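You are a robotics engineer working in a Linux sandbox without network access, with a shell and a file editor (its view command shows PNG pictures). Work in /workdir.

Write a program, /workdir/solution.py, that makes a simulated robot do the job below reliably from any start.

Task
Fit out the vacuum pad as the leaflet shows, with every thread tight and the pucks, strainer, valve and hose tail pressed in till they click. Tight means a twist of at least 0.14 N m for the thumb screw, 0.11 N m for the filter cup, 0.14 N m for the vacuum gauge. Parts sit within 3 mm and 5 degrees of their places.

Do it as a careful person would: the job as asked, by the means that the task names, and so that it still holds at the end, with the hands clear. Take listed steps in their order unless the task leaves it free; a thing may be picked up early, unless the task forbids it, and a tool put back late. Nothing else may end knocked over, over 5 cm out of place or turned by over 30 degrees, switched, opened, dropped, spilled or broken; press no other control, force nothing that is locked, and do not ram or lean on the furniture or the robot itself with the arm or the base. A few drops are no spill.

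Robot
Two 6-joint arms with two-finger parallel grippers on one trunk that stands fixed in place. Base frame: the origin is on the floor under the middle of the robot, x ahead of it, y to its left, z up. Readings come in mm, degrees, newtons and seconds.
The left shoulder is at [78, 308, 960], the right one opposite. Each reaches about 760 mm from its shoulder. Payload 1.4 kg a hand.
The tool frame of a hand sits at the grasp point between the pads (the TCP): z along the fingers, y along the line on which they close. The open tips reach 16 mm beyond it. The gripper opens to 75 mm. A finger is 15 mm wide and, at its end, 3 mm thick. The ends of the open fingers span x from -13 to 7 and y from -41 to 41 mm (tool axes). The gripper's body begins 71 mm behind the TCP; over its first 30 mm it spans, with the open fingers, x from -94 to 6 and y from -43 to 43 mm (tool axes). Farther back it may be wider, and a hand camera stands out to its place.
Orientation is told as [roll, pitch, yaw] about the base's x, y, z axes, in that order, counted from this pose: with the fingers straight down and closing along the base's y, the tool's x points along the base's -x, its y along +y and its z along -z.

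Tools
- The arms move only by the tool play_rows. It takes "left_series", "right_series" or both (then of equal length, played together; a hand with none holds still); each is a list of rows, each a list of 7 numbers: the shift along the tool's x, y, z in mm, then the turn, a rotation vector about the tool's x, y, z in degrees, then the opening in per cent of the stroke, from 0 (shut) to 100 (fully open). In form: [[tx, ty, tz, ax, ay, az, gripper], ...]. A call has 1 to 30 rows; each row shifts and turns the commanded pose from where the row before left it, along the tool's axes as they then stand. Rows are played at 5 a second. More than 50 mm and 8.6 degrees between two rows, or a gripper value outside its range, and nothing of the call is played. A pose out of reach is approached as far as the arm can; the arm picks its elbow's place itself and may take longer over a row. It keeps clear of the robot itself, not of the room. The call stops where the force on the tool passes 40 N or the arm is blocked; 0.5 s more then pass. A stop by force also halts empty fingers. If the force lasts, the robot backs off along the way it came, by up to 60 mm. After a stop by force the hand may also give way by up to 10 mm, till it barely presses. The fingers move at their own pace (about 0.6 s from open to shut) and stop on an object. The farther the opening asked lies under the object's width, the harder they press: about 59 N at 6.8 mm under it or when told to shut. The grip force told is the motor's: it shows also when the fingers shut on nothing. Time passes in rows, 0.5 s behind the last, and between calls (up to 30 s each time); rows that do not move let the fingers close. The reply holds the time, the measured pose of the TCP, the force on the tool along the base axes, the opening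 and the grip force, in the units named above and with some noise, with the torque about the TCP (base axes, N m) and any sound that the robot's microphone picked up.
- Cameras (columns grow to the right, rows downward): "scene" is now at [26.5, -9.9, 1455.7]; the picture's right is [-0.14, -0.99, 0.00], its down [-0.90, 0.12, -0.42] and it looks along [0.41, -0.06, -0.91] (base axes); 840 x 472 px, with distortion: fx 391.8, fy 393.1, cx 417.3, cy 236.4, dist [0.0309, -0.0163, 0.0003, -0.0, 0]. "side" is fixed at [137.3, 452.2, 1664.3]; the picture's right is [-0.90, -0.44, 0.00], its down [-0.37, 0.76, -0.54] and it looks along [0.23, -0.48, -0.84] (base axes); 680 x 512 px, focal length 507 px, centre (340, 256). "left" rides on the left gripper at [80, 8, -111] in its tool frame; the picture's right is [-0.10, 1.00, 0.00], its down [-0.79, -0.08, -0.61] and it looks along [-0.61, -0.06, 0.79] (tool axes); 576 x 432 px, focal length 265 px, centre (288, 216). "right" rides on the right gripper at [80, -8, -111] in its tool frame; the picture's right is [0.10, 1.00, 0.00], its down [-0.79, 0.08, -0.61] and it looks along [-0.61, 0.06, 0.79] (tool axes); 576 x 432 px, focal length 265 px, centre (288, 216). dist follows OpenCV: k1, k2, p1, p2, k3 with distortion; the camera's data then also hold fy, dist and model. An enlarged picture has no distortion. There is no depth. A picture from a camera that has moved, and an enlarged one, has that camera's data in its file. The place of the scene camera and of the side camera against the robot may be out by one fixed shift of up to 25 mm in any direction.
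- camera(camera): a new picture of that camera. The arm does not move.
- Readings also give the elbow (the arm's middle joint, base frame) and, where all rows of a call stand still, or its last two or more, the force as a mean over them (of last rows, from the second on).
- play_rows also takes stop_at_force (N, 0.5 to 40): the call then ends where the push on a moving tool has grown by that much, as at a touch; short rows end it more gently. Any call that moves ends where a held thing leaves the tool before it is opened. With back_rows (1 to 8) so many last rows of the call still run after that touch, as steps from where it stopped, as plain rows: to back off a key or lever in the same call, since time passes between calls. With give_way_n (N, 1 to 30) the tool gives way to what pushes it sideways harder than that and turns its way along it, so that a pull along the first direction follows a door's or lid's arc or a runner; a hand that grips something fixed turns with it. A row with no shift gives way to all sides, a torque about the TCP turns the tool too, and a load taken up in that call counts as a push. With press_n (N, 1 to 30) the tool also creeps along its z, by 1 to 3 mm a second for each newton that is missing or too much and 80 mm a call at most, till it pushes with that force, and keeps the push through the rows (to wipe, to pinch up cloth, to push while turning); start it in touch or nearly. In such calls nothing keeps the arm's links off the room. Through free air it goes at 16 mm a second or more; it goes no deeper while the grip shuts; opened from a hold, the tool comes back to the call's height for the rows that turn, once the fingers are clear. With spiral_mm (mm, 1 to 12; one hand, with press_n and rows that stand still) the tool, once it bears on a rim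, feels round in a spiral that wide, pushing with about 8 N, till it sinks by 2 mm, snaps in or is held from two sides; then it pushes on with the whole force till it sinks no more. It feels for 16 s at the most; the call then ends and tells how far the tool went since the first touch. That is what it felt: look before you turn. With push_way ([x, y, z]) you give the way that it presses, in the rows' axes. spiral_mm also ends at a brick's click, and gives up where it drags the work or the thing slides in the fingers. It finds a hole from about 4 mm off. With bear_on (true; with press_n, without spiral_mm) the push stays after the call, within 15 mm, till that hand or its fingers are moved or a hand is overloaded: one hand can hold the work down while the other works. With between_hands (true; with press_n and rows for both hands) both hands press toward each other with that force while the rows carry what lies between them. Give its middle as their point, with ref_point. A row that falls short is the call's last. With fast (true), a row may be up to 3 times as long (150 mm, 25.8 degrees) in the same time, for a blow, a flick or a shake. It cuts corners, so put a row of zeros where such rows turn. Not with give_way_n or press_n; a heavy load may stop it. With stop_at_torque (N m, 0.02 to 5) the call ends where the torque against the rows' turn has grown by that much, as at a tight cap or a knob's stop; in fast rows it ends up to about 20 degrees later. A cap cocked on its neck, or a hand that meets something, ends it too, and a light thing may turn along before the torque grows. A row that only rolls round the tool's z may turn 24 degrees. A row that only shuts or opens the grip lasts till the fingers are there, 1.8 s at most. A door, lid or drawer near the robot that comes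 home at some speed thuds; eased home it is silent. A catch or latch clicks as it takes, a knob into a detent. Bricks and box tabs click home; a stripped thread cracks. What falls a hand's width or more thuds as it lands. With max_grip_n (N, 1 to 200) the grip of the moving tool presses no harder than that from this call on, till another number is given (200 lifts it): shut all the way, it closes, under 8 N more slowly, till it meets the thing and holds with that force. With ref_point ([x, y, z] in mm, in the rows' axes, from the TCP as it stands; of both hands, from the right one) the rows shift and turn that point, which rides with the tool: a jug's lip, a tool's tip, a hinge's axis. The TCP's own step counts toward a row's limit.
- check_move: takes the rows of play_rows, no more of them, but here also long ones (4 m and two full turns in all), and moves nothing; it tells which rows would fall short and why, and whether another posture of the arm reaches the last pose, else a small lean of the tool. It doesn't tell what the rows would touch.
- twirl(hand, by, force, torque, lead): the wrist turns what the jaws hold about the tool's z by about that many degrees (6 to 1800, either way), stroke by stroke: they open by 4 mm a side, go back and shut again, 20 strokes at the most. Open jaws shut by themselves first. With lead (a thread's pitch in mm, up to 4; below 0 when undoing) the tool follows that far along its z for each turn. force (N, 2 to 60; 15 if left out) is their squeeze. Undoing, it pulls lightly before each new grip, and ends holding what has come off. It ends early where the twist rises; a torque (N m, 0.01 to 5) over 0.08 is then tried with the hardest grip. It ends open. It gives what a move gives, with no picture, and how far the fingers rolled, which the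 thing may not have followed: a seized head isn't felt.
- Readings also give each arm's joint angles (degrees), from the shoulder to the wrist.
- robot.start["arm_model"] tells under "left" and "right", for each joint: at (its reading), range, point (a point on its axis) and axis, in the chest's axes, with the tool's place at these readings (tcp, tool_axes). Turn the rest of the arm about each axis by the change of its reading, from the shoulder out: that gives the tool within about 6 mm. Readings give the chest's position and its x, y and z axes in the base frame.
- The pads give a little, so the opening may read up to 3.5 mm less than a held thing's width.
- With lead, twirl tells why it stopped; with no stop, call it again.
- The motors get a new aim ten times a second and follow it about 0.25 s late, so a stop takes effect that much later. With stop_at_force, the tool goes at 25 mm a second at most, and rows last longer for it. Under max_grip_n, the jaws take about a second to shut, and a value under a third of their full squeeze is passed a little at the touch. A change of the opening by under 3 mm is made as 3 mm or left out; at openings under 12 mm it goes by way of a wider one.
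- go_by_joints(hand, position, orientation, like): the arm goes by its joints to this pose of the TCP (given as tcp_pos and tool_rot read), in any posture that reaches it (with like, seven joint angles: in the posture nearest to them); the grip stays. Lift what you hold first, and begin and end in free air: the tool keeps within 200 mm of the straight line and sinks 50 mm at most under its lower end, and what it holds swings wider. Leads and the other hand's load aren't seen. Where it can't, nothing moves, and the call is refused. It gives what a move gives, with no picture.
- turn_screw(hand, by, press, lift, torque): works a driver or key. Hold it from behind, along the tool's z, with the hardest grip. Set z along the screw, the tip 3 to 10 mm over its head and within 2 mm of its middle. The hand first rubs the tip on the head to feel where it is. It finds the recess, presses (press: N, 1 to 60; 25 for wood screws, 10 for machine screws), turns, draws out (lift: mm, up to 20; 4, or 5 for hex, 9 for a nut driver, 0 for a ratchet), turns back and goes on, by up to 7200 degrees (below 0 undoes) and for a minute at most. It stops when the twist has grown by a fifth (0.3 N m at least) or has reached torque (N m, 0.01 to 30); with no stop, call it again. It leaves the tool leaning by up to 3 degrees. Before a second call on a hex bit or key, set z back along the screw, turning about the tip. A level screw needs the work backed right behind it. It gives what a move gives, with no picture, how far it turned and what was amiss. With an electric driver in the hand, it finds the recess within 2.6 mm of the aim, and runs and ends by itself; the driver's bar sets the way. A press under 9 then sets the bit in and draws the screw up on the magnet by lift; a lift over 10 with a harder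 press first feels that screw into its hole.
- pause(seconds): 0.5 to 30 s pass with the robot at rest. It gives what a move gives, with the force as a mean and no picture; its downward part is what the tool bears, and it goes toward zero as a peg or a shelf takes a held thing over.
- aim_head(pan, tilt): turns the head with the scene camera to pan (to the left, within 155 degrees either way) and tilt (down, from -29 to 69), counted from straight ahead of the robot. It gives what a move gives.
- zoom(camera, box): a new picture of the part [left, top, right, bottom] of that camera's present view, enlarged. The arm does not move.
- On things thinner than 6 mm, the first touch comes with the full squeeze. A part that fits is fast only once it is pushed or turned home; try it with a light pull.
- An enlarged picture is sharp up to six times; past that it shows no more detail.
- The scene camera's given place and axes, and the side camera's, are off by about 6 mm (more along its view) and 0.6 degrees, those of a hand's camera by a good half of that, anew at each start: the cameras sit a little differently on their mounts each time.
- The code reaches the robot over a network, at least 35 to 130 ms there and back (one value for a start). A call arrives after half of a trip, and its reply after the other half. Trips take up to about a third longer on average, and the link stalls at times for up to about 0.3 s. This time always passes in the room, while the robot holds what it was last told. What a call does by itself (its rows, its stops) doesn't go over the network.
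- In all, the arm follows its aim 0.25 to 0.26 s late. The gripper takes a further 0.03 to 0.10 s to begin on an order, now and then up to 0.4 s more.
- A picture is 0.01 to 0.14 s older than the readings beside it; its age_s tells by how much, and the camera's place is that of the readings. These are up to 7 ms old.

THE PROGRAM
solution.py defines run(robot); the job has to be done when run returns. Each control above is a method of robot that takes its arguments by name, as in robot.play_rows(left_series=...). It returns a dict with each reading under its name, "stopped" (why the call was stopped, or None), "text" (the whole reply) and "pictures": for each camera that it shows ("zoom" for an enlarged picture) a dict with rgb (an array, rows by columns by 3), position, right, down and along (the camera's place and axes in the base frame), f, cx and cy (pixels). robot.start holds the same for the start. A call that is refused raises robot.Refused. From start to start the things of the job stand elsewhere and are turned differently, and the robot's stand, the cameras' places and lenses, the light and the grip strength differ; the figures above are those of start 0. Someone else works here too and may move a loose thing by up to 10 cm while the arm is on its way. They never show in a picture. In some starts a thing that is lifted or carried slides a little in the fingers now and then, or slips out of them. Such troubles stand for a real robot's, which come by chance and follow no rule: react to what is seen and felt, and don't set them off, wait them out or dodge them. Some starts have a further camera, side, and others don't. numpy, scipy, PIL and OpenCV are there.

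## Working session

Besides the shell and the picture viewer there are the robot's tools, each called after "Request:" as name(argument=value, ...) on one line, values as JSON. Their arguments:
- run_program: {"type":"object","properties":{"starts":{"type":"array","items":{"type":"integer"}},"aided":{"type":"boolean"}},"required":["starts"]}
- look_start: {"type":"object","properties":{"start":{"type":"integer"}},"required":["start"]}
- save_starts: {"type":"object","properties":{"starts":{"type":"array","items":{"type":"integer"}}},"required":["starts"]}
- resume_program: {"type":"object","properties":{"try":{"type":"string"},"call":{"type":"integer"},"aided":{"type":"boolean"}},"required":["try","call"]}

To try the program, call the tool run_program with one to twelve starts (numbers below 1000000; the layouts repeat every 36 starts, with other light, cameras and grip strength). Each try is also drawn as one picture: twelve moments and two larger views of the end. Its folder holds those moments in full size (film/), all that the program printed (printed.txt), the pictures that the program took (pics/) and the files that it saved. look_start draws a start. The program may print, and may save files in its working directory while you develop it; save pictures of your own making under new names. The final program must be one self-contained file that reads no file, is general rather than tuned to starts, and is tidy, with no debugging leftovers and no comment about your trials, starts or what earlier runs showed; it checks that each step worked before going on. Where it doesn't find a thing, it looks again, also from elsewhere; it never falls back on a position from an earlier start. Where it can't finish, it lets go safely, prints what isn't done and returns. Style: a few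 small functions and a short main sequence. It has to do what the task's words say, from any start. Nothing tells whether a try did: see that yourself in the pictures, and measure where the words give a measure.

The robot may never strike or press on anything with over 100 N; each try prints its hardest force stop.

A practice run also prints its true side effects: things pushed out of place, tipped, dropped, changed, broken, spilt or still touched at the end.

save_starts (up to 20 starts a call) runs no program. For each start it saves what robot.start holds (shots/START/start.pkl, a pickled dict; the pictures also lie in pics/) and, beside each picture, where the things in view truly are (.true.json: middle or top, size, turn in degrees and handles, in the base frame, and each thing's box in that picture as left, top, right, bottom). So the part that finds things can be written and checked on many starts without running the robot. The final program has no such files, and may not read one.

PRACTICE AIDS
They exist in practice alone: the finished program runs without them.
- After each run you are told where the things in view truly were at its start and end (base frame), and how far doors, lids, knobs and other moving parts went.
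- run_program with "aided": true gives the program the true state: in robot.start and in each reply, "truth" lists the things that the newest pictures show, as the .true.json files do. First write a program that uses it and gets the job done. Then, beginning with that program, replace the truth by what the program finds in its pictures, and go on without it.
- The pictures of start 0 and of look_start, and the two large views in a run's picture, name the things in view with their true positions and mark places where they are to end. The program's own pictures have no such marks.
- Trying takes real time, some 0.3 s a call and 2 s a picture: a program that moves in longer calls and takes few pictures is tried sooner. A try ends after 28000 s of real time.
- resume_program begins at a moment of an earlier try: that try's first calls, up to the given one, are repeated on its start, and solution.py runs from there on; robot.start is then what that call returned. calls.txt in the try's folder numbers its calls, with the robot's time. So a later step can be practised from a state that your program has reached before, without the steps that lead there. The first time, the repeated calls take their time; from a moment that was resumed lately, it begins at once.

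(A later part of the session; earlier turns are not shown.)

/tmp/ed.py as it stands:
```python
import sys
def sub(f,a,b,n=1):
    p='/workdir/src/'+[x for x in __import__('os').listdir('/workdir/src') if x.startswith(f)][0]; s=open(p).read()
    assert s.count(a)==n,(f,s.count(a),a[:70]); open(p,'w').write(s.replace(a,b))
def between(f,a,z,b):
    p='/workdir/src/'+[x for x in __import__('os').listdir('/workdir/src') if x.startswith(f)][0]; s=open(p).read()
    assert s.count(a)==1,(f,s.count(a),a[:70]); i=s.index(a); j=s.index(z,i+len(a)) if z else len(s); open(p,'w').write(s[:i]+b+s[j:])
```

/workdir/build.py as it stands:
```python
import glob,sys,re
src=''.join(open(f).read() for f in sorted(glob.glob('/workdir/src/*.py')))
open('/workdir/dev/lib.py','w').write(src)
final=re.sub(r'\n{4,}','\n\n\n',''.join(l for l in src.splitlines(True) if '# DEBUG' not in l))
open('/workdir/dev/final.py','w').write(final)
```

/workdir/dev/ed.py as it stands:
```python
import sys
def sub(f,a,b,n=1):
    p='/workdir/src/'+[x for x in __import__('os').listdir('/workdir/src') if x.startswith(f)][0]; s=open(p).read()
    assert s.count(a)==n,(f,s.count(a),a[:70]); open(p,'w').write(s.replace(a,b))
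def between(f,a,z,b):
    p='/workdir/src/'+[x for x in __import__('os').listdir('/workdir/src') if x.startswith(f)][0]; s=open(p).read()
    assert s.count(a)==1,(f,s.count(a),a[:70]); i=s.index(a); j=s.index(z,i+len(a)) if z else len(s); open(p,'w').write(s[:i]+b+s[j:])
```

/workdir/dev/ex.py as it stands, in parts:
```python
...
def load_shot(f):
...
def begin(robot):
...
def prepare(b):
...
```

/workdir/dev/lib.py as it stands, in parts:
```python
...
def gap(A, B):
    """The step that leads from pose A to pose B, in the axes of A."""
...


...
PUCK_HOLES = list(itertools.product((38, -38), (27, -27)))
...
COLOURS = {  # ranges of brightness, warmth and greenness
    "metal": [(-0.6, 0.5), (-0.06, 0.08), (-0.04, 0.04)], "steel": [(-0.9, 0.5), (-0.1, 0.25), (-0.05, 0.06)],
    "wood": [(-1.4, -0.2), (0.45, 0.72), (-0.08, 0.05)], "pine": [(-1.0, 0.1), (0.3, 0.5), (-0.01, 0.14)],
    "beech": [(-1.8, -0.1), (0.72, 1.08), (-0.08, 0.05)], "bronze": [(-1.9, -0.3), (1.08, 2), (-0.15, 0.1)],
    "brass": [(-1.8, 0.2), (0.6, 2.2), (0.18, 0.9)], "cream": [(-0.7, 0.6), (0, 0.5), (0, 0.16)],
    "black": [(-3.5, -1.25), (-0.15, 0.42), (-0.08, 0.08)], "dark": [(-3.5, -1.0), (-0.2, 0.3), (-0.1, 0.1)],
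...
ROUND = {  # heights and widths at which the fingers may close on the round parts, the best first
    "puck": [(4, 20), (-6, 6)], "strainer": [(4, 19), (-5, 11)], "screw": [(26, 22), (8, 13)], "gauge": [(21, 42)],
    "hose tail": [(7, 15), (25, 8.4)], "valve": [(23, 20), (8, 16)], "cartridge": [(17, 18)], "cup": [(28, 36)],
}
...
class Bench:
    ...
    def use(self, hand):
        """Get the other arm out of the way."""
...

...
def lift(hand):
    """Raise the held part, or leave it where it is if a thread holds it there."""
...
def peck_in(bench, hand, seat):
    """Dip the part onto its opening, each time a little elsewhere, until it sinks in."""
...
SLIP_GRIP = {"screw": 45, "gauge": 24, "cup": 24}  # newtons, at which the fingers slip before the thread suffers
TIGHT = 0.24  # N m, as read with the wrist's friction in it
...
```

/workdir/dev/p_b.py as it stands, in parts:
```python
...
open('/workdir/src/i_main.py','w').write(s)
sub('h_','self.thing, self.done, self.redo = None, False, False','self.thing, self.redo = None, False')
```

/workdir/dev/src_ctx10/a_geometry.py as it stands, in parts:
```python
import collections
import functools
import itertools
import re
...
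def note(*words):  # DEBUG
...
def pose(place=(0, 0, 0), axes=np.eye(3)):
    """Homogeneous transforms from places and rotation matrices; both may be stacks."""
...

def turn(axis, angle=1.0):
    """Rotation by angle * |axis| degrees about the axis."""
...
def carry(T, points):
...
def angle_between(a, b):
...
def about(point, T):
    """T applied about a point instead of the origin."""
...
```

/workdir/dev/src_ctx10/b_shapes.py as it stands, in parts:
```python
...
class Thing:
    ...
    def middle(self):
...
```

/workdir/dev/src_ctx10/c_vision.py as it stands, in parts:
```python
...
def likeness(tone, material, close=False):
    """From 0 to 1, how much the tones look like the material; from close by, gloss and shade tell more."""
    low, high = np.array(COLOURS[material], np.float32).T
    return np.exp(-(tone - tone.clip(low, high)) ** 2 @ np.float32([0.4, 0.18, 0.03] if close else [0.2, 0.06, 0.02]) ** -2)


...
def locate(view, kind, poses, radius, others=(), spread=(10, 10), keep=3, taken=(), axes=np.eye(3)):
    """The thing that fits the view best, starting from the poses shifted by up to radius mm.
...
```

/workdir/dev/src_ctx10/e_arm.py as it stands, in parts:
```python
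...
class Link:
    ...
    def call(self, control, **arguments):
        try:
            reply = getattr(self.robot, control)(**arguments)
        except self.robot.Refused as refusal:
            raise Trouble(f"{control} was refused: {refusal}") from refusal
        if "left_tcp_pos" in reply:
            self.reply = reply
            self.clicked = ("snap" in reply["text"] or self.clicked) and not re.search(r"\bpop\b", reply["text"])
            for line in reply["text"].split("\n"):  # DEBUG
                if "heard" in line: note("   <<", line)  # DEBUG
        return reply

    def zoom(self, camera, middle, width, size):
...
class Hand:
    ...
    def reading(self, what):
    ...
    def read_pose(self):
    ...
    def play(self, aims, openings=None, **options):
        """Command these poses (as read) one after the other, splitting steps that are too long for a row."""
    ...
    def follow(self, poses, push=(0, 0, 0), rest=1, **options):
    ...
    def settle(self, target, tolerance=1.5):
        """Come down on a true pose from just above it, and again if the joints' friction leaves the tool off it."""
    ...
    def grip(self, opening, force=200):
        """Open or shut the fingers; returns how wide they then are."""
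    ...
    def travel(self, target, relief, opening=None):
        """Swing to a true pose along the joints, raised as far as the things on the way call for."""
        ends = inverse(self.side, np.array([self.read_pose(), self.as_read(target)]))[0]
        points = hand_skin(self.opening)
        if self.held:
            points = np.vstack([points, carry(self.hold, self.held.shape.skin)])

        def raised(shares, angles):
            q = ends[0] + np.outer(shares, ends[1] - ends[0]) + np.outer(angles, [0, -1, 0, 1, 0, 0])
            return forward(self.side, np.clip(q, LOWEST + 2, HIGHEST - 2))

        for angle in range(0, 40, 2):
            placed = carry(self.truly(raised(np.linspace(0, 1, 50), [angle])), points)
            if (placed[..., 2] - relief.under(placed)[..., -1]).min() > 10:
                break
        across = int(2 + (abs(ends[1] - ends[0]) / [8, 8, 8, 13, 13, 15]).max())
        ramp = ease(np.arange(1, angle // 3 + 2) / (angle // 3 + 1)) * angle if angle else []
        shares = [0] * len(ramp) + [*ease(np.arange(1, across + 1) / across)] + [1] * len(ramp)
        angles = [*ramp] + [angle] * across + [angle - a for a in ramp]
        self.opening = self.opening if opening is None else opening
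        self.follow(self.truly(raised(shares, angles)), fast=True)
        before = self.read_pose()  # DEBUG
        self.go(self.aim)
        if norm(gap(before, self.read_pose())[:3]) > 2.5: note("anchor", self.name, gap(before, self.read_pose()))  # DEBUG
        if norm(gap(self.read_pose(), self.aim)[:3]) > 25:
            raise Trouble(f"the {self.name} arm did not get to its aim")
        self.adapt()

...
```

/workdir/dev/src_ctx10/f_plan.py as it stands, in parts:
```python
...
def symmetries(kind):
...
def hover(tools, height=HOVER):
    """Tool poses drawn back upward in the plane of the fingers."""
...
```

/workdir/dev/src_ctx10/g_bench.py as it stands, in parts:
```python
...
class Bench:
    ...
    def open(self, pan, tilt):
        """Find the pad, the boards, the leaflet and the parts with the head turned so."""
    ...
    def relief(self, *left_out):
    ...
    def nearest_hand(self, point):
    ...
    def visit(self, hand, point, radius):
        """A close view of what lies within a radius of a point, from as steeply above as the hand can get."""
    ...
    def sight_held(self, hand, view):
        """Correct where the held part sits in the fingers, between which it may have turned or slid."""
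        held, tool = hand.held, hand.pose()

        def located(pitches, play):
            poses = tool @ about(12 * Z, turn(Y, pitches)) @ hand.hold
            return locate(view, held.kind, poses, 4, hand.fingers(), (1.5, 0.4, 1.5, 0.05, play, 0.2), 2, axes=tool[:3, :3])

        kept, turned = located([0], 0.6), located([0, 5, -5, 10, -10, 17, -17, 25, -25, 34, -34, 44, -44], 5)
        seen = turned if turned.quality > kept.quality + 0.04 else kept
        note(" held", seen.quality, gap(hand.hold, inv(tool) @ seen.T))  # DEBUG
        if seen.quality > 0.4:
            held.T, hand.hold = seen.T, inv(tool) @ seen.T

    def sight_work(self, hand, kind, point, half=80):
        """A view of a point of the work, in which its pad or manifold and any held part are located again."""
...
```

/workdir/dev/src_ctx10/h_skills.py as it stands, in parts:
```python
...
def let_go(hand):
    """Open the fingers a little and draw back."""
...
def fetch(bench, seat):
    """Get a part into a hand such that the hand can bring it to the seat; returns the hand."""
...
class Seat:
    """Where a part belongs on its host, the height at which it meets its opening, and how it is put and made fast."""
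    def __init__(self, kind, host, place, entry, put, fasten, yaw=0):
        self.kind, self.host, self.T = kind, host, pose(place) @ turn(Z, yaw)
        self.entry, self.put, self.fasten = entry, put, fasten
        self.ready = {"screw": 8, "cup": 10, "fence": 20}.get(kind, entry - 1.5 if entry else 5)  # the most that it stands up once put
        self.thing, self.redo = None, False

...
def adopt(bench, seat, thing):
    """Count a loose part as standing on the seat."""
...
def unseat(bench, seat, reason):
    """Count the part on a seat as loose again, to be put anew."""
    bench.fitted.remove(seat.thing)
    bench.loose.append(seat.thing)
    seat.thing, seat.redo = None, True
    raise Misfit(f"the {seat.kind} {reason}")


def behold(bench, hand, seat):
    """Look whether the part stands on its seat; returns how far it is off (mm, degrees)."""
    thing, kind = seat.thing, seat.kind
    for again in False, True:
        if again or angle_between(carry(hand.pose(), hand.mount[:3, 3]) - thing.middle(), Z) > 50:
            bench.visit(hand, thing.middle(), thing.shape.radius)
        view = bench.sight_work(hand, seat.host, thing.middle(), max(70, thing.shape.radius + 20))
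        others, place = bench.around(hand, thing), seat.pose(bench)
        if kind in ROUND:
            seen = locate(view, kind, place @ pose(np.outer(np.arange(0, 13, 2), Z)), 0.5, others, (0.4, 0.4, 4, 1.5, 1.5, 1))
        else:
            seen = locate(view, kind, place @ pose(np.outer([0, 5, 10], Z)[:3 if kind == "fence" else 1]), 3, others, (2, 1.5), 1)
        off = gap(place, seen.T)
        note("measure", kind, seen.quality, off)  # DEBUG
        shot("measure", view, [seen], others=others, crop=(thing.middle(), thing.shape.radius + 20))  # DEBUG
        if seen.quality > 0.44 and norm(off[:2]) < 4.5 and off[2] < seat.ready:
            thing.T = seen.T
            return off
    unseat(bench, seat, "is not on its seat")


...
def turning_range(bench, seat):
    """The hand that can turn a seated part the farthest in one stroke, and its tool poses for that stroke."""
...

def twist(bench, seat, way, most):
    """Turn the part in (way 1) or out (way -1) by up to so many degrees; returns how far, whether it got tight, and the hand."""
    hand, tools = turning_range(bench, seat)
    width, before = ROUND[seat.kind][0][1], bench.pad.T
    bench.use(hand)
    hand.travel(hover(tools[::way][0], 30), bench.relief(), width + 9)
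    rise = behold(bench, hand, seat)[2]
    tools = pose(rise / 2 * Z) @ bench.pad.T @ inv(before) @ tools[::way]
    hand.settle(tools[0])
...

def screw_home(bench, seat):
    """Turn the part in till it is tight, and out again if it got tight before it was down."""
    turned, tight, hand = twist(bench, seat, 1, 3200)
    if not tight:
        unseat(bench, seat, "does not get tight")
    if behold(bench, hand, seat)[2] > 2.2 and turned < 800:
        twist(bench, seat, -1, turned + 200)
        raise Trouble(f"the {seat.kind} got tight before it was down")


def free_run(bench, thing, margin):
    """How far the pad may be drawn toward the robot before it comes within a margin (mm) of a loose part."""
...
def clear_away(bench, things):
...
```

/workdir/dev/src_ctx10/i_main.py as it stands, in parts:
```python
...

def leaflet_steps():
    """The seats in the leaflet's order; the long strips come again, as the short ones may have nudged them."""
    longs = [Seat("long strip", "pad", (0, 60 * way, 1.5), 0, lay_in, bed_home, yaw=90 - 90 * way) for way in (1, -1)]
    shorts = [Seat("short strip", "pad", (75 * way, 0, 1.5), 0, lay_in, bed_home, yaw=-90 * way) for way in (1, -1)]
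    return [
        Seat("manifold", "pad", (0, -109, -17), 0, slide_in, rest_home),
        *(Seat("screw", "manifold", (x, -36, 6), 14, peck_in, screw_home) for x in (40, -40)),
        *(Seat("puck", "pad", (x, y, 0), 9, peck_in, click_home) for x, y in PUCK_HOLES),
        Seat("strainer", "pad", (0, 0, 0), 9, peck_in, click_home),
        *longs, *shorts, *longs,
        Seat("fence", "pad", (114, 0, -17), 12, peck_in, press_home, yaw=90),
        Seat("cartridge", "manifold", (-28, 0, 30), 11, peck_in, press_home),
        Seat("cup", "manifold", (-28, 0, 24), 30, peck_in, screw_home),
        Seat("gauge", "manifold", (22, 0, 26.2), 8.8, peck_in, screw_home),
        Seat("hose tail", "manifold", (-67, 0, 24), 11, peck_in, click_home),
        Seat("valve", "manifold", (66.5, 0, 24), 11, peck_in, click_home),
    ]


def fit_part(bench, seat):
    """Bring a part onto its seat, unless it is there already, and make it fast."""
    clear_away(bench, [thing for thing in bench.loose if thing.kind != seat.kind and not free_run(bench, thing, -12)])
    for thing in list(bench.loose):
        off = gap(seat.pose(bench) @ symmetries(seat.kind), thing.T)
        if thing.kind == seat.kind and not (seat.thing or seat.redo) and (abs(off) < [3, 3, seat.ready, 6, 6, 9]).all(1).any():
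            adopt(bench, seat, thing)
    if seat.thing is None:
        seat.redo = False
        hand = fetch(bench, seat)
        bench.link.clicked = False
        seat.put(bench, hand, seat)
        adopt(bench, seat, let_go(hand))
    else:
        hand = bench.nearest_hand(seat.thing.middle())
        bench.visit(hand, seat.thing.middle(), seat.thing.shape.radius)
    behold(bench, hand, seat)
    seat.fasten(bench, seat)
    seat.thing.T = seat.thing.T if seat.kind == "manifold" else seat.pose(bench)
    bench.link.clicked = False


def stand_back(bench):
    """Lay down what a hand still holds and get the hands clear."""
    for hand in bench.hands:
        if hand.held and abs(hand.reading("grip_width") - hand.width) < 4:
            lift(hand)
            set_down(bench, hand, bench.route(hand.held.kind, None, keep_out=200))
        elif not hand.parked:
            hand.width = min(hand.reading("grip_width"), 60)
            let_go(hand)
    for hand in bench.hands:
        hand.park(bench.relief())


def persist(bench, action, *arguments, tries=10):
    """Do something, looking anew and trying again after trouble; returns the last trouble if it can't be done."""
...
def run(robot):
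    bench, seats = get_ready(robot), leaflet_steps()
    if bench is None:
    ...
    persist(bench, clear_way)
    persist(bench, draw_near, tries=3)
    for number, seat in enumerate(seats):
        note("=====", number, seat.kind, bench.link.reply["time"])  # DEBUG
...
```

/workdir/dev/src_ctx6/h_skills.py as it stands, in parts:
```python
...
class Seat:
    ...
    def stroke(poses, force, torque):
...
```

View /workdir/pics/m.png

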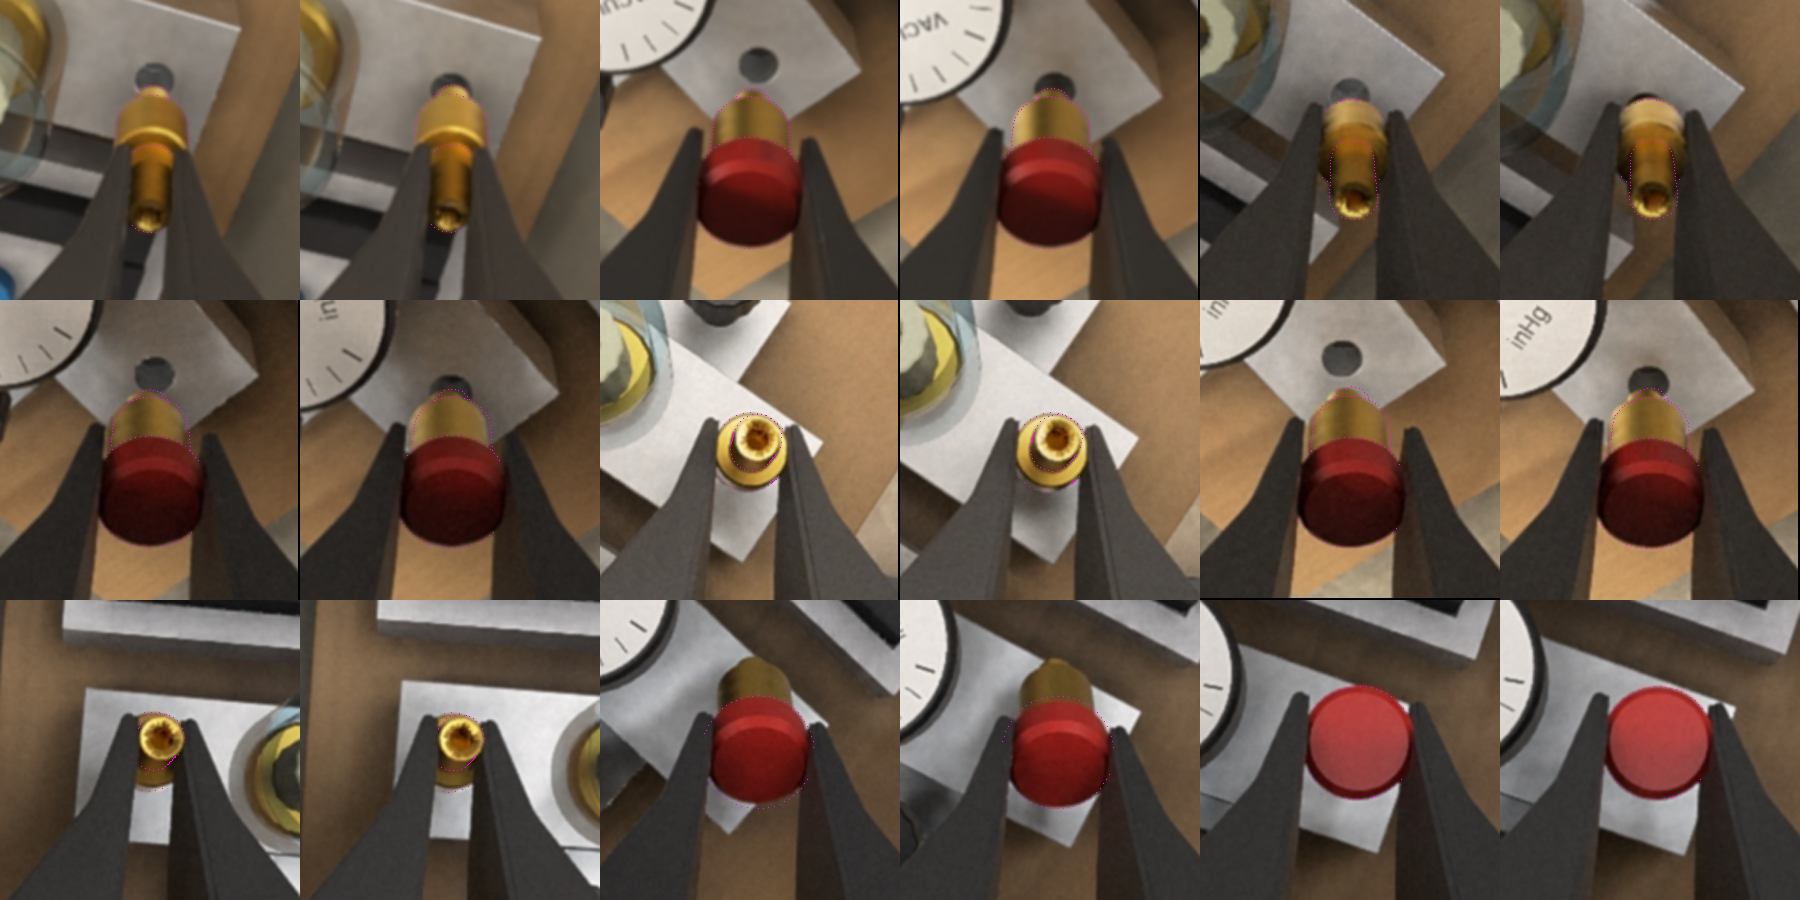

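```bash
cd /workdir/dev; cat > t7.py <<'EOF'
from ex import *
import glob,sys
np.set_printoptions(precision=2)
def lk(tone, material, close=False):
    low, high = np.array(COLOURS[material], np.float32).T
    slack = np.float32([0.4, 0.18, 0.025 + (high - low)[2] / 10] if close else [0.2, 0.06, 0.02])
    return np.exp(-(tone - tone.clip(low, high)) ** 2 @ slack ** -2)
old=lib.likeness
seen=set()
for f in sorted(glob.glob('/workdir/runs/047_start*/sh/*_aim.pkl')):
    v,th,ot,_=load_shot(f); t=th[-1]; n=int(f.split('/')[-1][:3])
    key=(f.split('/')[-3],t.kind)
    if key in seen and not ('_start9' in f and n in(141,150)): continue
    if t.kind not in sys.argv[1].split(','): continue
    seen.add(key)
    fing=[o for o in ot if o.kind=='finger']; tool=fing[0].T.copy(); tool[:3,3]=(fing[0].T[:3,3]+fing[1].T[:3,3])/2
    hold=inv(tool)@t.T
    if '_start9' in f and n in (134,141):
        c=[about(12*Z,turn(Y,p))@hold for p in np.arange(-40,40)]; hold=min(c,key=lambda h:h[2,2])
        hold[:3,3]=[0,0,16+28-11]
    out=[]
    for L in old,lk:
        lib.likeness=L
        def located(pitches, play):
            poses = tool @ about(12 * Z, turn(Y, pitches)) @ hold
            return locate(v, t.kind, poses, 4, fing, (1.5, 0.4, 1.5, 0.05, play, 0.2), 2, axes=tool[:3, :3])
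        k,tu=located([0], 0.6), located([0, 5, -5, 10, -10, 17, -17, 25, -25, 34, -34, 44, -44], 5)
        out.append('kept %.2f %5.1f turned %.2f %5.1f pitch %4.1f'%(k.quality,k.score,tu.quality,tu.score,norm(gap(k.T,tu.T)[3:])))
    print(key[0][4:],n,t.kind[:9].ljust(9),' | '.join(out),flush=True)
EOF
(OMP_NUM_THREADS=1 python3 t7.py "valve,hose tail,gauge,cup,screw" > /tmp/a.txt &  OMP_NUM_THREADS=1 python3 t7.py "puck,strainer,cartridge,fence,manifold,short strip" > /tmp/b.txt; wait); cat /tmp/a.txt /tmp/b.txt; cat > /tmp/h.py <<'EOF'
import re,glob,numpy as np
for f in sorted(glob.glob('/workdir/runs/04[3-7]*/log.txt')):
    kind=''
    for l in open(f):
        if l.startswith('take '): kind=l.split()[1]
        if l.startswith(' held'):
            r=[float(x) for x in re.findall(r'-?\d+\.\d*',l)]
            if len(r)==7 and np.linalg.norm(r[4:])>4: print(f[14:26],kind,l.strip())
EOF
python3 /tmp/h.py
```

```text
start13 12 screw     kept 0.72  36.9 turned 0.72  37.7 pitch  0.2 | kept 0.72  36.9 turned 0.72  37.7 pitch  0.2
start13 101 cup       kept 0.58  74.5 turned 0.58  72.8 pitch  0.1 | kept 0.59  81.0 turned 0.59  79.0 pitch  0.0
start13 108 gauge     kept 0.68 106.5 turned 0.67 104.0 pitch  1.2 | kept 0.68 106.5 turned 0.67 104.0 pitch  1.2
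start13 115 hose tail kept 0.59  11.7 turned 0.60  14.6 pitch 35.0 | kept 0.65  17.5 turned 0.65  17.2 pitch  2.3
start13 120 valve     kept 0.66  29.2 turned 0.66  29.3 pitch  0.2 | kept 0.71  35.4 turned 0.71  36.6 pitch  0.7
start23 9 screw     kept 0.69  33.0 turned 0.70  33.7 pitch  0.2 | kept 0.69  33.3 turned 0.70  33.9 pitch  0.2
start23 91 cup       kept 0.50  25.9 turned 0.49  23.2 pitch  0.0 | kept 0.53  45.1 turned 0.53  42.5 pitch  0.0
start23 98 gauge     kept 0.67 110.2 turned 0.66 107.1 pitch  0.1 | kept 0.67 111.3 turned 0.66 108.1 pitch  0.1
start23 105 hose tail kept 0.52   8.3 turned 0.55  10.4 pitch 11.3 | kept 0.60  17.0 turned 0.59  15.9 pitch  1.5
start23 110 valve     kept 0.63  25.3 turned 0.60  21.1 pitch  0.8 | kept 0.67  30.6 turned 0.65  27.1 pitch  0.8
start6 15 screw     kept 0.72  38.3 turned 0.72  37.9 pitch  0.0 | kept 0.73  38.8 turned 0.73  38.4 pitch  0.0
start6 103 cup       kept 0.51  38.1 turned 0.52  40.7 pitch  9.1 | kept 0.51  35.2 turned 0.53  46.9 pitch  9.8
start6 110 gauge     kept 0.64  98.9 turned 0.64  99.0 pitch  1.6 | kept 0.64  99.3 turned 0.64  99.3 pitch  1.6
start6 121 hose tail kept 0.56  12.3 turned 0.54  11.1 pitch  5.0 | kept 0.59  15.8 turned 0.57  15.1 pitch  5.0
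start6 126 valve     kept 0.66  30.8 turned 0.67  31.9 pitch  0.4 | kept 0.69  34.7 turned 0.69  35.1 pitch  0.4
start9 10 screw     kept 0.74  40.6 turned 0.74  41.0 pitch  0.2 | kept 0.74  40.9 turned 0.74  41.2 pitch  0.2
start9 109 cup       kept 0.74 178.9 turned 0.74 183.9 pitch  4.2 | kept 0.74 179.0 turned 0.74 183.9 pitch  4.2
start9 116 gauge     kept 0.69 116.2 turned 0.69 116.9 pitch  0.2 | kept 0.69 116.4 turned 0.69 117.2 pitch  0.2
start9 129 hose tail kept 0.66  14.2 turned 0.71  18.4 pitch  2.3 | kept 0.68  15.2 turned 0.69  17.2 pitch  3.5
start9 134 valve     kept 0.61  21.2 turned 0.70  25.8 pitch 33.6 | kept 0.66  27.4 turned 0.67  28.5 pitch  4.0
start9 141 valve     kept 0.62  22.7 turned 0.68  24.6 pitch 33.5 | kept 0.67  28.7 turned 0.68  29.8 pitch  0.1
start9 150 valve     kept 0.87  42.6 turned 0.87  42.3 pitch  5.2 | kept 0.87  42.6 turned 0.87  42.3 pitch  5.2
start13 8 manifold  kept 0.72 242.0 turned 0.73 243.0 pitch  0.0 | kept 0.73 247.5 turned 0.73 247.4 pitch  0.0
start13 26 puck      kept 0.82  31.9 turned 0.82  32.1 pitch  0.4 | kept 0.82  31.9 turned 0.82  32.1 pitch  0.4
start13 56 strainer  kept 0.73  24.7 turned 0.73  25.3 pitch  4.3 | kept 0.73  24.7 turned 0.73  25.3 pitch  4.3
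start13 77 short str kept 0.86  84.3 turned 0.86  84.8 pitch  0.1 | kept 0.86  84.3 turned 0.86  84.8 pitch  0.1
start13 91 fence     kept 0.76 117.5 turned 0.76 117.1 pitch  0.0 | kept 0.76 117.9 turned 0.76 117.5 pitch  0.0
start13 96 cartridge kept 0.41  -4.1 turned 0.40  -3.8 pitch 33.6 | kept 0.41  -4.1 turned 0.41  -2.8 pitch 33.6
start23 5 manifold  kept 0.71 229.0 turned 0.71 226.2 pitch  0.0 | kept 0.72 238.5 turned 0.72 238.5 pitch  0.0
start23 28 puck      kept 0.80  30.4 turned 0.80  30.5 pitch  0.5 | kept 0.80  30.4 turned 0.80  30.5 pitch  0.5
start23 54 strainer  kept 0.74  24.8 turned 0.74  24.9 pitch  0.1 | kept 0.74  24.8 turned 0.74  24.9 pitch  0.1
start23 69 short str kept 0.83  76.0 turned 0.83  76.9 pitch  0.0 | kept 0.83  76.3 turned 0.83  77.1 pitch  0.0
start23 81 fence     kept 0.77  87.7 turned 0.79  92.0 pitch  0.4 | kept 0.77  87.8 turned 0.79  92.1 pitch  0.4
start23 86 cartridge kept 0.59  15.2 turned 0.60  15.7 pitch  1.1 | kept 0.59  15.2 turned 0.60  15.7 pitch  1.1
start6 11 manifold  kept 0.70 221.7 turned 0.71 224.6 pitch  0.0 | kept 0.71 224.6 turned 0.71 228.4 pitch  0.0
start6 30 puck      kept 0.82  33.9 turned 0.82  33.7 pitch  1.2 | kept 0.82  33.9 turned 0.82  33.7 pitch  1.2
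start6 55 strainer  kept 0.73  25.4 turned 0.74  26.2 pitch  0.2 | kept 0.73  25.4 turned 0.74  26.2 pitch  0.2
start6 70 short str kept 0.82  68.1 turned 0.82  68.0 pitch  0.1 | kept 0.82  68.1 turned 0.82  68.0 pitch  0.1
start6 93 fence     kept 0.64  65.5 turned 0.64  65.2 pitch  0.3 | kept 0.64  65.5 turned 0.64  65.2 pitch  0.3
start6 98 cartridge kept 0.64  17.1 turned 0.64  17.4 pitch  0.2 | kept 0.64  17.1 turned 0.64  17.4 pitch  0.2
start9 6 manifold  kept 0.67 191.7 turned 0.67 193.4 pitch  0.0 | kept 0.67 197.5 turned 0.68 198.7 pitch  0.0
start9 32 puck      kept 0.82  32.2 turned 0.81  32.3 pitch  4.5 | kept 0.82  32.2 turned 0.81  32.3 pitch  4.5
start9 68 strainer  kept 0.70  21.2 turned 0.73  23.5 pitch  0.1 | kept 0.70  21.2 turned 0.73  23.5 pitch  0.1
start9 83 short str kept 0.84  62.3 turned 0.84  62.1 pitch  0.0 | kept 0.84  62.3 turned 0.84  62.2 pitch  0.0
start9 95 fence     kept 0.74  98.1 turned 0.75  99.9 pitch  0.6 | kept 0.74  98.1 turned 0.75  99.9 pitch  0.6
start9 100 cartridge kept 0.71  27.4 turned 0.72  27.8 pitch  0.7 | kept 0.71  27.4 turned 0.72  27.8 pitch  0.7
044_start2/l puck held 0.66 [-0.9  0.7  0.3  3.9  6.5  0. ]
044_start7/l puck held 0.7 [-0.7 -0.   0.4 -0.   9.9  0. ]
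047_start23/ puck held 0.81 [-1.4  0.  -0.6  0.7 10.  -0. ]
047_start6/l puck held 0.87 [ 0.5  0.   0.7  0.  -9.6 -0. ]
047_start9/l puck held 0.79 [-1.9 -0.1  1.2  0.  16.9 -0. ]
047_start9/l puck held 0.79 [-1.2  0.   2.2  0.  24.7  0. ]
047_start9/l puck held 0.83 [  3.   -0.   -1.   -0.  -34.1  -0. ]
047_start9/l valve held 0.49 [  4.6  -7.    2.9 -26.1 -20.1   0. ]
```

```bash
cd /workdir/dev; cat > p_d.py <<'EOF'
from ed import *
sub('a_',"import collections\n","import collections\nimport contextlib\n")
sub('c_',"""    return np.exp(-(tone - tone.clip(low, high)) ** 2 @ np.float32([0.4, 0.18, 0.03] if close else [0.2, 0.06, 0.02]) ** -2)
""","""    slack = np.float32([0.4, 0.18, 0.025 + (high - low)[2] / 10] if close else [0.2, 0.06, 0.02])
    return np.exp(-(tone - tone.clip(low, high)) ** 2 @ slack ** -2)
""")
sub('g_',"seen = turned if turned.quality > kept.quality + 0.04 else kept","seen = turned if turned.quality > kept.quality + 0.04 + norm(gap(kept.T, turned.T)[3:]) / 700 else kept")
sub('e_',"""                if "heard" in line: note("   <<", line)  # DEBUG
""","""                if "heard" in line: note("   <<", line)  # DEBUG
            if reply["stopped"]: note("STOPPED", control, reply["time"], reply["stopped"])  # DEBUG
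""")
sub('e_',"""        before = self.read_pose()  # DEBUG
""","""        before, text = self.read_pose(), self.link.reply["text"]  # DEBUG
        if norm(gap(before, self.aim)[:3]) > 20: note("ASTRAY", ends, angle, text)  # DEBUG
""")
between('h_','def twist(','def screw_home','''def stroke(hand, tools, push):
    """Turn through the tool poses bit by bit, until the part resists or the slipping fingers stray off it.

    Returns the index of the last pose, and the sign of tightness that showed: 0 for none, 1 for a clear one."""
    stride = 90 // hand.width
    for first in range(0, len(tools) - 1, stride):
        last = min(first + stride, len(tools) - 1)
        hand.follow(tools[last:first:-2][::-1], push, rest=0, fast=True)
        resisted, strayed = hand.reading("ft_torque")[2] > TIGHT, norm(gap(tools[last], hand.pose())[:2]) > 6
        if resisted or strayed:
            return last, 1 if resisted else 0.5
    return last, 0


def twist(bench, seat, way, most):
    """Turn the part in (way 1) or out (way -1) by up to so many degrees; returns how far, whether it got tight, and the hand."""
    hand, tools = turning_range(bench, seat)
    hand.width, before = ROUND[seat.kind][0][1], bench.pad.T
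    bench.use(hand)
    hand.travel(hover(tools[::way][0], 30), bench.relief(), hand.width + 9)
    rise = behold(bench, hand, seat)[2]
    tools = pose(rise / 2 * Z) @ bench.pad.T @ inv(before) @ tools[::way]
    hand.settle(tools[0])
    reached = tightness = turned = 0
    note("strokes", hand.name, len(tools), way)  # DEBUG
    while turned < most and tightness < 3:
        hand.play([hand.aim], [hand.width + 9])
        hand.follow(np.vstack([tools[reached::-2], tools[:1]]), fast=True)
        hand.grip(0, SLIP_GRIP[seat.kind] * (1 if way > 0 else 1.4))
        seat.thing.threaded = True
        reached, sign = stroke(hand, tools, -2.5 * Z * (way > 0))
        turned, tightness = turned + 10 * reached, tightness + sign if sign and way > 0 else 0
        note("  stroke", bench.link.reply["time"], reached, hand.reading("grip_width"), gap(tools[reached], hand.pose()), hand.reading("ft_torque")[2], tightness)  # DEBUG
    let_go(hand)
    return turned, tightness >= 3, hand


''')
between('i_','def leaflet_steps','def stand_back','''def leaflet_steps():
    """The seats in the leaflet's order."""
    return [
        Seat("manifold", "pad", (0, -109, -17), 0, slide_in, rest_home),
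        *(Seat("screw", "manifold", (x, -36, 6), 14, peck_in, screw_home) for x in (40, -40)),
        *(Seat("puck", "pad", (x, y, 0), 9, peck_in, click_home) for x, y in PUCK_HOLES),
        Seat("strainer", "pad", (0, 0, 0), 9, peck_in, click_home),
        *(Seat("long strip", "pad", (0, 60 * way, 1.5), 0, lay_in, bed_home, yaw=90 - 90 * way) for way in (1, -1)),
        *(Seat("short strip", "pad", (75 * way, 0, 1.5), 0, lay_in, bed_home, yaw=-90 * way) for way in (1, -1)),
        Seat("fence", "pad", (114, 0, -17), 12, peck_in, press_home, yaw=90),
        Seat("cartridge", "manifold", (-28, 0, 30), 11, peck_in, press_home),
        Seat("cup", "manifold", (-28, 0, 24), 30, peck_in, screw_home),
        Seat("gauge", "manifold", (22, 0, 26.2), 8.8, peck_in, screw_home),
        Seat("hose tail", "manifold", (-67, 0, 24), 11, peck_in, click_home),
        Seat("valve", "manifold", (66.5, 0, 24), 11, peck_in, click_home),
    ]


def fit_part(bench, seat):
    """Bring a part onto its seat, unless it is there already, and make it fast."""
    clear_away(bench, [thing for thing in bench.loose if thing.kind != seat.kind and not free_run(bench, thing, -12)])
    for thing in list(bench.loose):
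        off = gap(seat.pose(bench) @ symmetries(seat.kind), thing.T)
        if thing.kind == seat.kind and not (seat.thing or seat.redo) and (abs(off) < [3, 3, seat.ready, 6, 6, 9]).all(1).any():
            adopt(bench, seat, thing)
    if seat.thing is None:
        seat.redo = False
        hand = fetch(bench, seat)
        bench.link.clicked = False
        seat.put(bench, hand, seat)
        adopt(bench, seat, let_go(hand))
        behold(bench, hand, seat)
    else:
        behold(bench, None, seat)
    seat.fasten(bench, seat)
    seat.thing.T = seat.thing.T if seat.kind == "manifold" else seat.pose(bench)
    seat.done, bench.link.clicked = True, False


def review(bench, seats):
    """Look again at the strips and the fence, which only lie in their seats; what has come out counts as loose."""
    for seat in seats:
        if seat.done and seat.kind in ("long strip", "short strip", "fence"):
            with contextlib.suppress(Misfit):
                if (abs(behold(bench, None, seat)) > [2, 2, 1.5, 2.5, 1, 1]).any():
                    seat.fasten(bench, seat)
                seat.thing.T = seat.pose(bench)
    bench.upset = not all(seat.done for seat in seats)


def fit_all(bench, seats):
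    """Fit the parts in their order, and again those that don't stay in place; returns the trouble that ends it, if any."""
    for _ in range(4):
        for seat in seats:
            if not seat.done: note("=====", seats.index(seat), seat.kind, bench.link.reply["time"])  # DEBUG
            trouble = None if seat.done else persist(bench, fit_part, seat)
            if trouble:
                return trouble
        note("===== review", bench.link.reply["time"])  # DEBUG
        trouble = persist(bench, review, seats, tries=3)
        if all(seat.done for seat in seats):
            return None
    return trouble or "parts keep coming out of their seats"


''')
between('i_','    for number, seat in enumerate(seats):',None,'''    sealed = [seat.kind for seat in seats].index("fence")
    trouble = fit_all(bench, seats[:sealed]) or fit_all(bench, seats)
    if trouble:
        print(f"Not done, because {trouble}:", ", ".join(seat.kind for seat in seats if not seat.done))
    persist(bench, stand_back, tries=3)
''')
sub('h_',"self.thing, self.redo = None, False","self.thing, self.done, self.redo = None, False, False")
sub('h_',"seat.thing, seat.redo = None, True","seat.thing, seat.done, seat.redo = None, False, True")
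between('h_','def behold','        view = bench.sight_work(hand, seat.host, thing','''def behold(bench, hand, seat):
    """Look whether the part stands on its seat, first from where the hand is, if any; returns how far it is off (mm, degrees)."""
    thing, kind = seat.thing, seat.kind
    for again in False, True:
        if again or not hand or angle_between(carry(hand.pose(), hand.mount[:3, 3]) - thing.middle(), Z) > 50:
            hand = hand or bench.nearest_hand(thing.middle())
            bench.visit(hand, thing.middle(), thing.shape.radius)
''')
EOF
python3 p_d.py; cd ..; python3 build.py; python3 -c "
import sys; sys.path.insert(0,'dev'); import final, lib
import numpy as np
for n in (21,20,5):
  for stride in (4,2):
    t=np.arange(n); print([list(t[min(f+stride,n-1):f:-2][::-1]) for f in range(0,n-1,stride)][-3:])"
```

```text
[[np.int64(10), np.int64(12)], [np.int64(14), np.int64(16)], [np.int64(18), np.int64(20)]]
[[np.int64(16)], [np.int64(18)], [np.int64(20)]]
[[np.int64(10), np.int64(12)], [np.int64(14), np.int64(16)], [np.int64(17), np.int64(19)]]
[[np.int64(16)], [np.int64(18)], [np.int64(19)]]
[[np.int64(2), np.int64(4)]]
[[np.int64(2)], [np.int64(4)]]
```

```bash
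cd /workdir; cat >> dev/ex.py <<'EOF'
def whole(b,seats=None):
    b.seats=seats=seats or leaflet_steps()
    r=fit_all(b,seats[:12]) or fit_all(b,seats)
    print('RESULT',r,[s.kind for s in seats if not s.done],round(b.link.reply['time']),end='; ')
    persist(b,stand_back,tries=3)
def watch(log,names=('peck_in','let_go','poke','lift')):
    """after the calls made by these functions, look whether strips or pad have jumped"""
    last=[None]; inner=log.r
    class W:
        start=inner.start; Refused=inner.Refused
        def __getattr__(s,n):
            def f(**k):
                r=getattr(inner,n)(**k)
                st=[(x.name,x.lineno) for x in traceback.extract_stack() if x.filename.endswith('lib.py')]
                if log.on and (n=='go_by_joints' or n=='play_rows' and any(a in names for a,_ in st)):
                    t=inner.camera(camera='scene')['truth']; t=t['things'] if isinstance(t,dict) else t
                    now=np.array([[*x['centre'],x['tilt']] for x in t if 'strip' in x['name'] or x['name']=='vacuum pad'],float)
                    if last[0] is not None and now.shape==last[0].shape and abs(now-last[0]).max()>1.5:
                        note('JOLT',r['time'],st[-6:-2],(now-last[0]).astype(int).tolist(),r['right_ft_force'])
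                    last[0]=now
                return r
            return f
    log.r=W(); log.on=False
EOF
cat > solution.py <<'EOF'
import sys; sys.path.insert(0,'/workdir/dev')
from ex import *
@safe
def run(robot):
    watch(robot)
    b=begin(robot); prepare(b); seats=leaflet_steps(); left={'gauge':10,'valve':14,'cartridge':0}
    def again(bench,hand,seat):
        robot.on=True
        peck_in(bench,hand,seat)
        while left[seat.kind]:
            left[seat.kind]-=1; note('again',left[seat.kind]); hand.held.threaded=seat.kind=='gauge'
            lift(hand); peck_in(bench,hand,seat)
    for s in seats:
        if s.kind in left: s.put=again
    whole(b,seats)
EOF
```

```text
(no output)
```

Request:
run_program(starts=[0,10,12,17], aided=true)

```text
start 0: the program ran to its end; ended at 2182 s after 1635 calls; force stops 0; side effects: none; picture: runs/049_start0/film.png
truly, at the start (base frame, mm): vacuum pad middle [489.0, -85.0, 758.0], turned -89.0 degrees; long seal strip middle [510.0, 280.0, 764.0], turned -90.0 degrees; long seal strip middle [510.0, 236.0, 764.0], turned -90.0 degrees; short seal strip middle [510.0, 192.0, 764.0], turned -90.0 degrees; short seal strip middle [510.0, 148.0, 764.0], turned -90.0 degrees; wooden fence middle [510.0, 100.0, 770.0], turned 0.0 degrees; manifold block middle [566.0, -417.0, 778.0], turned -113.0 degrees; filter cartridge middle [479.0, -241.0, 752.0], turned -74.0 degrees; thumb screw middle [370.0, -400.0, 767.0], turned -90.0 degrees; thumb screw middle [351.0, -518.0, 748.0], turned -82.0 degrees; bronze strainer middle [353.0, -214.0, 748.0], turned -6.0 degrees; support puck middle [349.0, 369.0, 748.0], turned 54.0 degrees; support puck middle [370.0, 215.0, 757.0],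 turned -90.0 degrees; support puck middle [328.0, 183.0, 748.0], turned 171.0 degrees; support puck middle [370.0, 115.0, 757.0], turned -90.0 degrees; filter cup middle [423.0, -342.0, 778.0], turned 87.0 degrees
truly, at the end (base frame, mm): vacuum pad middle [380.0, -83.0, 758.0], turned -88.0 degrees; long seal strip middle [366.0, -97.0, 781.0], turned -88.0 degrees; long seal strip middle [363.0, 25.0, 779.0], turned -88.0 degrees; short seal strip middle [290.0, -37.0, 779.0], turned -178.0 degrees; short seal strip middle [439.0, -33.0, 779.0], turned -178.0 degrees; wooden fence middle [509.0, 101.0, 770.0], turned 0.0 degrees; manifold block middle [367.0, -145.0, 780.0], turned -89.0 degrees; filter cartridge middle [479.0, -241.0, 752.0], turned -74.0 degrees; thumb screw middle [409.0, -179.0, 775.0], turned 77.0 degrees; thumb screw middle [329.0, -182.0, 775.0], turned -154.0 degrees; bronze strainer middle [365.0, -36.0, 777.0], turned 51.0 degrees; support puck middle [402.0, -8.0, 777.0], turned 159.0 degrees; support puck middle [404.0, -62.0, 777.0], turned -89.0 degrees; support puck middle [328.0, -64.0, 777.0], turned 112.0 degrees; support puck middle [326.0, -10.0, 777.0], turned -119.0 degrees; filter cup middle [423.0, -342.0, 778.0], turned 87.0 degrees
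prep None None 202; RESULT the long strip had to be shoved ['long strip', 'fence', 'cartridge', 'cup', 'gauge', 'hose tail', 'valve'] 2172; cpu 317

start 10: the program ran to its end; ended at 4397 s after 3521 calls; force stops 2, the hardest at 40 N; side effects: none; picture: runs/049_start10/film.png
truly, at the start (base frame, mm): vacuum pad middle [553.0, -81.0, 758.0], turned 176.0 degrees; long seal strip middle [560.0, 280.0, 764.0], turned -90.0 degrees; long seal strip middle [540.0, 318.0, 746.0], turned 88.0 degrees; short seal strip middle [560.0, 192.0, 764.0], turned -90.0 degrees; short seal strip middle [560.0, 148.0, 764.0], turned -90.0 degrees; wooden fence middle [560.0, 100.0, 770.0], turned 0.0 degrees; manifold block middle [581.0, -496.0, 776.0], turned 57.0 degrees; filter cartridge middle [573.0, -343.0, 770.0], turned -116.0 degrees; thumb screw middle [420.0, -400.0, 767.0], turned -90.0 degrees; thumb screw middle [418.0, -508.0, 748.0], turned -175.0 degrees; bronze strainer middle [421.0, -216.0, 748.0], turned -49.0 degrees; support puck middle [498.0, 355.0, 748.0], turned 132.0 degrees; support puck middle [416.0, 351.0, 748.0], turned -141.0 degrees; support puck middle [379.0, 195.0, 750.0], turned 109.0 degrees; support puck middle [354.0, 87.0, 748.0], turned 156.0 degrees; filter cup middle [557.0, -292.0, 778.0], turned 10.0 degrees
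truly, at the end (base frame, mm): vacuum pad middle [429.0, -81.0, 758.0], turned 177.0 degrees; long seal strip middle [537.0, -71.0, 779.0], turned 177.0 degrees; long seal strip middle [417.0, -67.0, 779.0], turned -3.0 degrees; short seal strip middle [474.0, -144.0, 779.0], turned -93.0 degrees; short seal strip middle [480.0, 6.0, 779.0], turned -93.0 degrees; wooden fence middle [472.0, -183.0, 772.0], turned -3.0 degrees; manifold block middle [368.0, -64.0, 780.0], turned 178.0 degrees; filter cartridge middle [370.0, -36.0, 802.0], turned 122.0 degrees; thumb screw middle [331.0, -102.0, 775.0], turned -53.0 degrees; thumb screw middle [335.0, -22.0, 775.0], turned -178.0 degrees; bronze strainer middle [478.0, -69.0, 777.0], turned 77.0 degrees; support puck middle [449.0, -106.0, 777.0], turned 130.0 degrees; support puck middle [503.0, -108.0, 777.0], turned 16.0 degrees; support puck middle [506.0, -32.0, 777.0], turned -79.0 degrees; support puck middle [452.0, -30.0, 777.0], turned 140.0 degrees; filter cup middle [370.0, -36.0, 804.0], turned 62.0 degrees
prep None None 191; RESULT None [] 4388; cpu 508

start 12: the program ran to its end; ended at 2645 s after 2471 calls; force stops 0; side effects: none; picture: runs/049_start12/film.png
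truly, at the start (base frame, mm): vacuum pad middle [430.0, -40.0, 758.0], turned -90.0 degrees; long seal strip middle [460.0, 330.0, 764.0], turned -90.0 degrees; long seal strip middle [460.0, 286.0, 764.0], turned -90.0 degrees; short seal strip middle [302.0, 142.0, 764.0], turned 66.0 degrees; short seal strip middle [460.0, 198.0, 764.0], turned -90.0 degrees; wooden fence middle [460.0, 150.0, 770.0], turned 0.0 degrees; manifold block middle [530.0, -406.0, 778.0], turned -140.0 degrees; filter cartridge middle [418.0, -240.0, 770.0], turned -90.0 degrees; thumb screw middle [320.0, -350.0, 767.0], turned -90.0 degrees; thumb screw middle [337.0, -447.0, 748.0], turned -36.0 degrees; bronze strainer middle [320.0, -295.0, 758.0], turned -90.0 degrees; support puck middle [286.0, 405.0, 748.0], turned -176.0 degrees; support puck middle [320.0, 265.0, 757.0], turned -90.0 degrees; support puck middle [320.0, 215.0, 757.0], turned -90.0 degrees; support puck middle [424.0, 366.0, 748.0], turned -61.0 degrees; filter cup middle [472.0, -240.0, 778.0], turned -90.0 degrees
truly, at the end (base frame, mm): vacuum pad middle [384.0, -39.0, 758.0], turned -90.0 degrees; long seal strip middle [370.0, 70.0, 781.0], turned -90.0 degrees; long seal strip middle [370.0, -52.0, 779.0], turned -90.0 degrees; short seal strip middle [445.0, 8.0, 779.0], turned 0.0 degrees; short seal strip middle [295.0, 9.0, 779.0], turned 180.0 degrees; wooden fence middle [484.0, 9.0, 772.0], turned -90.0 degrees; manifold block middle [370.0, -101.0, 780.0], turned -90.0 degrees; filter cartridge middle [342.0, -100.0, 802.0], turned -74.0 degrees; thumb screw middle [410.0, -136.0, 775.0], turned 23.0 degrees; thumb screw middle [330.0, -136.0, 775.0], turned 122.0 degrees; bronze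 strainer middle [370.0, 9.0, 777.0], turned 15.0 degrees; support puck middle [408.0, 36.0, 777.0], turned 3.0 degrees; support puck middle [332.0, -18.0, 777.0], turned 149.0 degrees; support puck middle [332.0, 36.0, 777.0], turned -14.0 degrees; support puck middle [408.0, -18.0, 777.0], turned -91.0 degrees; filter cup middle [342.0, -100.0, 804.0], turned -164.0 degrees
prep None None 147; RESULT None [] 2636; cpu 309

start 17: the program ran to its end; ended at 2568 s after 2277 calls; force stops 0; side effects: none; picture: runs/049_start17/film.png
truly, at the start (base frame, mm): vacuum pad middle [430.0, -40.0, 758.0], turned -90.0 degrees; long seal strip middle [460.0, 330.0, 764.0], turned -90.0 degrees; long seal strip middle [460.0, 286.0, 764.0], turned -90.0 degrees; short seal strip middle [460.0, 242.0, 764.0], turned -90.0 degrees; short seal strip middle [460.0, 198.0, 764.0], turned -90.0 degrees; wooden fence middle [460.0, 150.0, 770.0], turned 0.0 degrees; manifold block middle [461.0, -412.0, 778.0], turned -21.0 degrees; filter cartridge middle [464.0, -270.0, 770.0], turned 43.0 degrees; thumb screw middle [320.0, -350.0, 767.0], turned -90.0 degrees; thumb screw middle [339.0, -488.0, 748.0], turned -165.0 degrees; bronze strainer middle [399.0, -188.0, 748.0], turned 176.0 degrees; support puck middle [342.0, 387.0, 748.0], turned -93.0 degrees; support puck middle [320.0, 265.0, 757.0], turned -90.0 degrees; support puck middle [497.0, 366.0, 748.0], turned 71.0 degrees; support puck middle [320.0, 165.0, 757.0], turned -90.0 degrees; filter cup middle [462.0, -219.0, 778.0], turned -106.0 degrees
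truly, at the end (base frame, mm): vacuum pad middle [353.0, -38.0, 758.0], turned -89.0 degrees; long seal strip middle [338.0, 70.0, 779.0], turned -89.0 degrees; long seal strip middle [340.0, -51.0, 781.0], turned -89.0 degrees; short seal strip middle [414.0, 11.0, 779.0], turned -179.0 degrees; short seal strip middle [264.0, 9.0, 779.0], turned -179.0 degrees; wooden fence middle [453.0, 11.0, 772.0], turned -89.0 degrees; manifold block middle [340.0, -100.0, 780.0], turned -90.0 degrees; filter cartridge middle [312.0, -99.0, 802.0], turned -138.0 degrees; thumb screw middle [380.0, -135.0, 775.0], turned 159.0 degrees; thumb screw middle [300.0, -136.0, 775.0], turned -139.0 degrees; bronze strainer middle [339.0, 10.0, 777.0], turned 74.0 degrees; support puck middle [377.0, 37.0, 777.0], turned 88.0 degrees; support puck middle [377.0, -17.0, 777.0], turned -30.0 degrees; support puck middle [301.0, 36.0, 777.0], turned 11.0 degrees; support puck middle [301.0, -18.0, 777.0], turned 16.0 degrees; filter cup middle [312.0, -99.0, 804.0], turned 46.0 degrees
prep None None 290; RESULT None [] 2558; cpu 339
```

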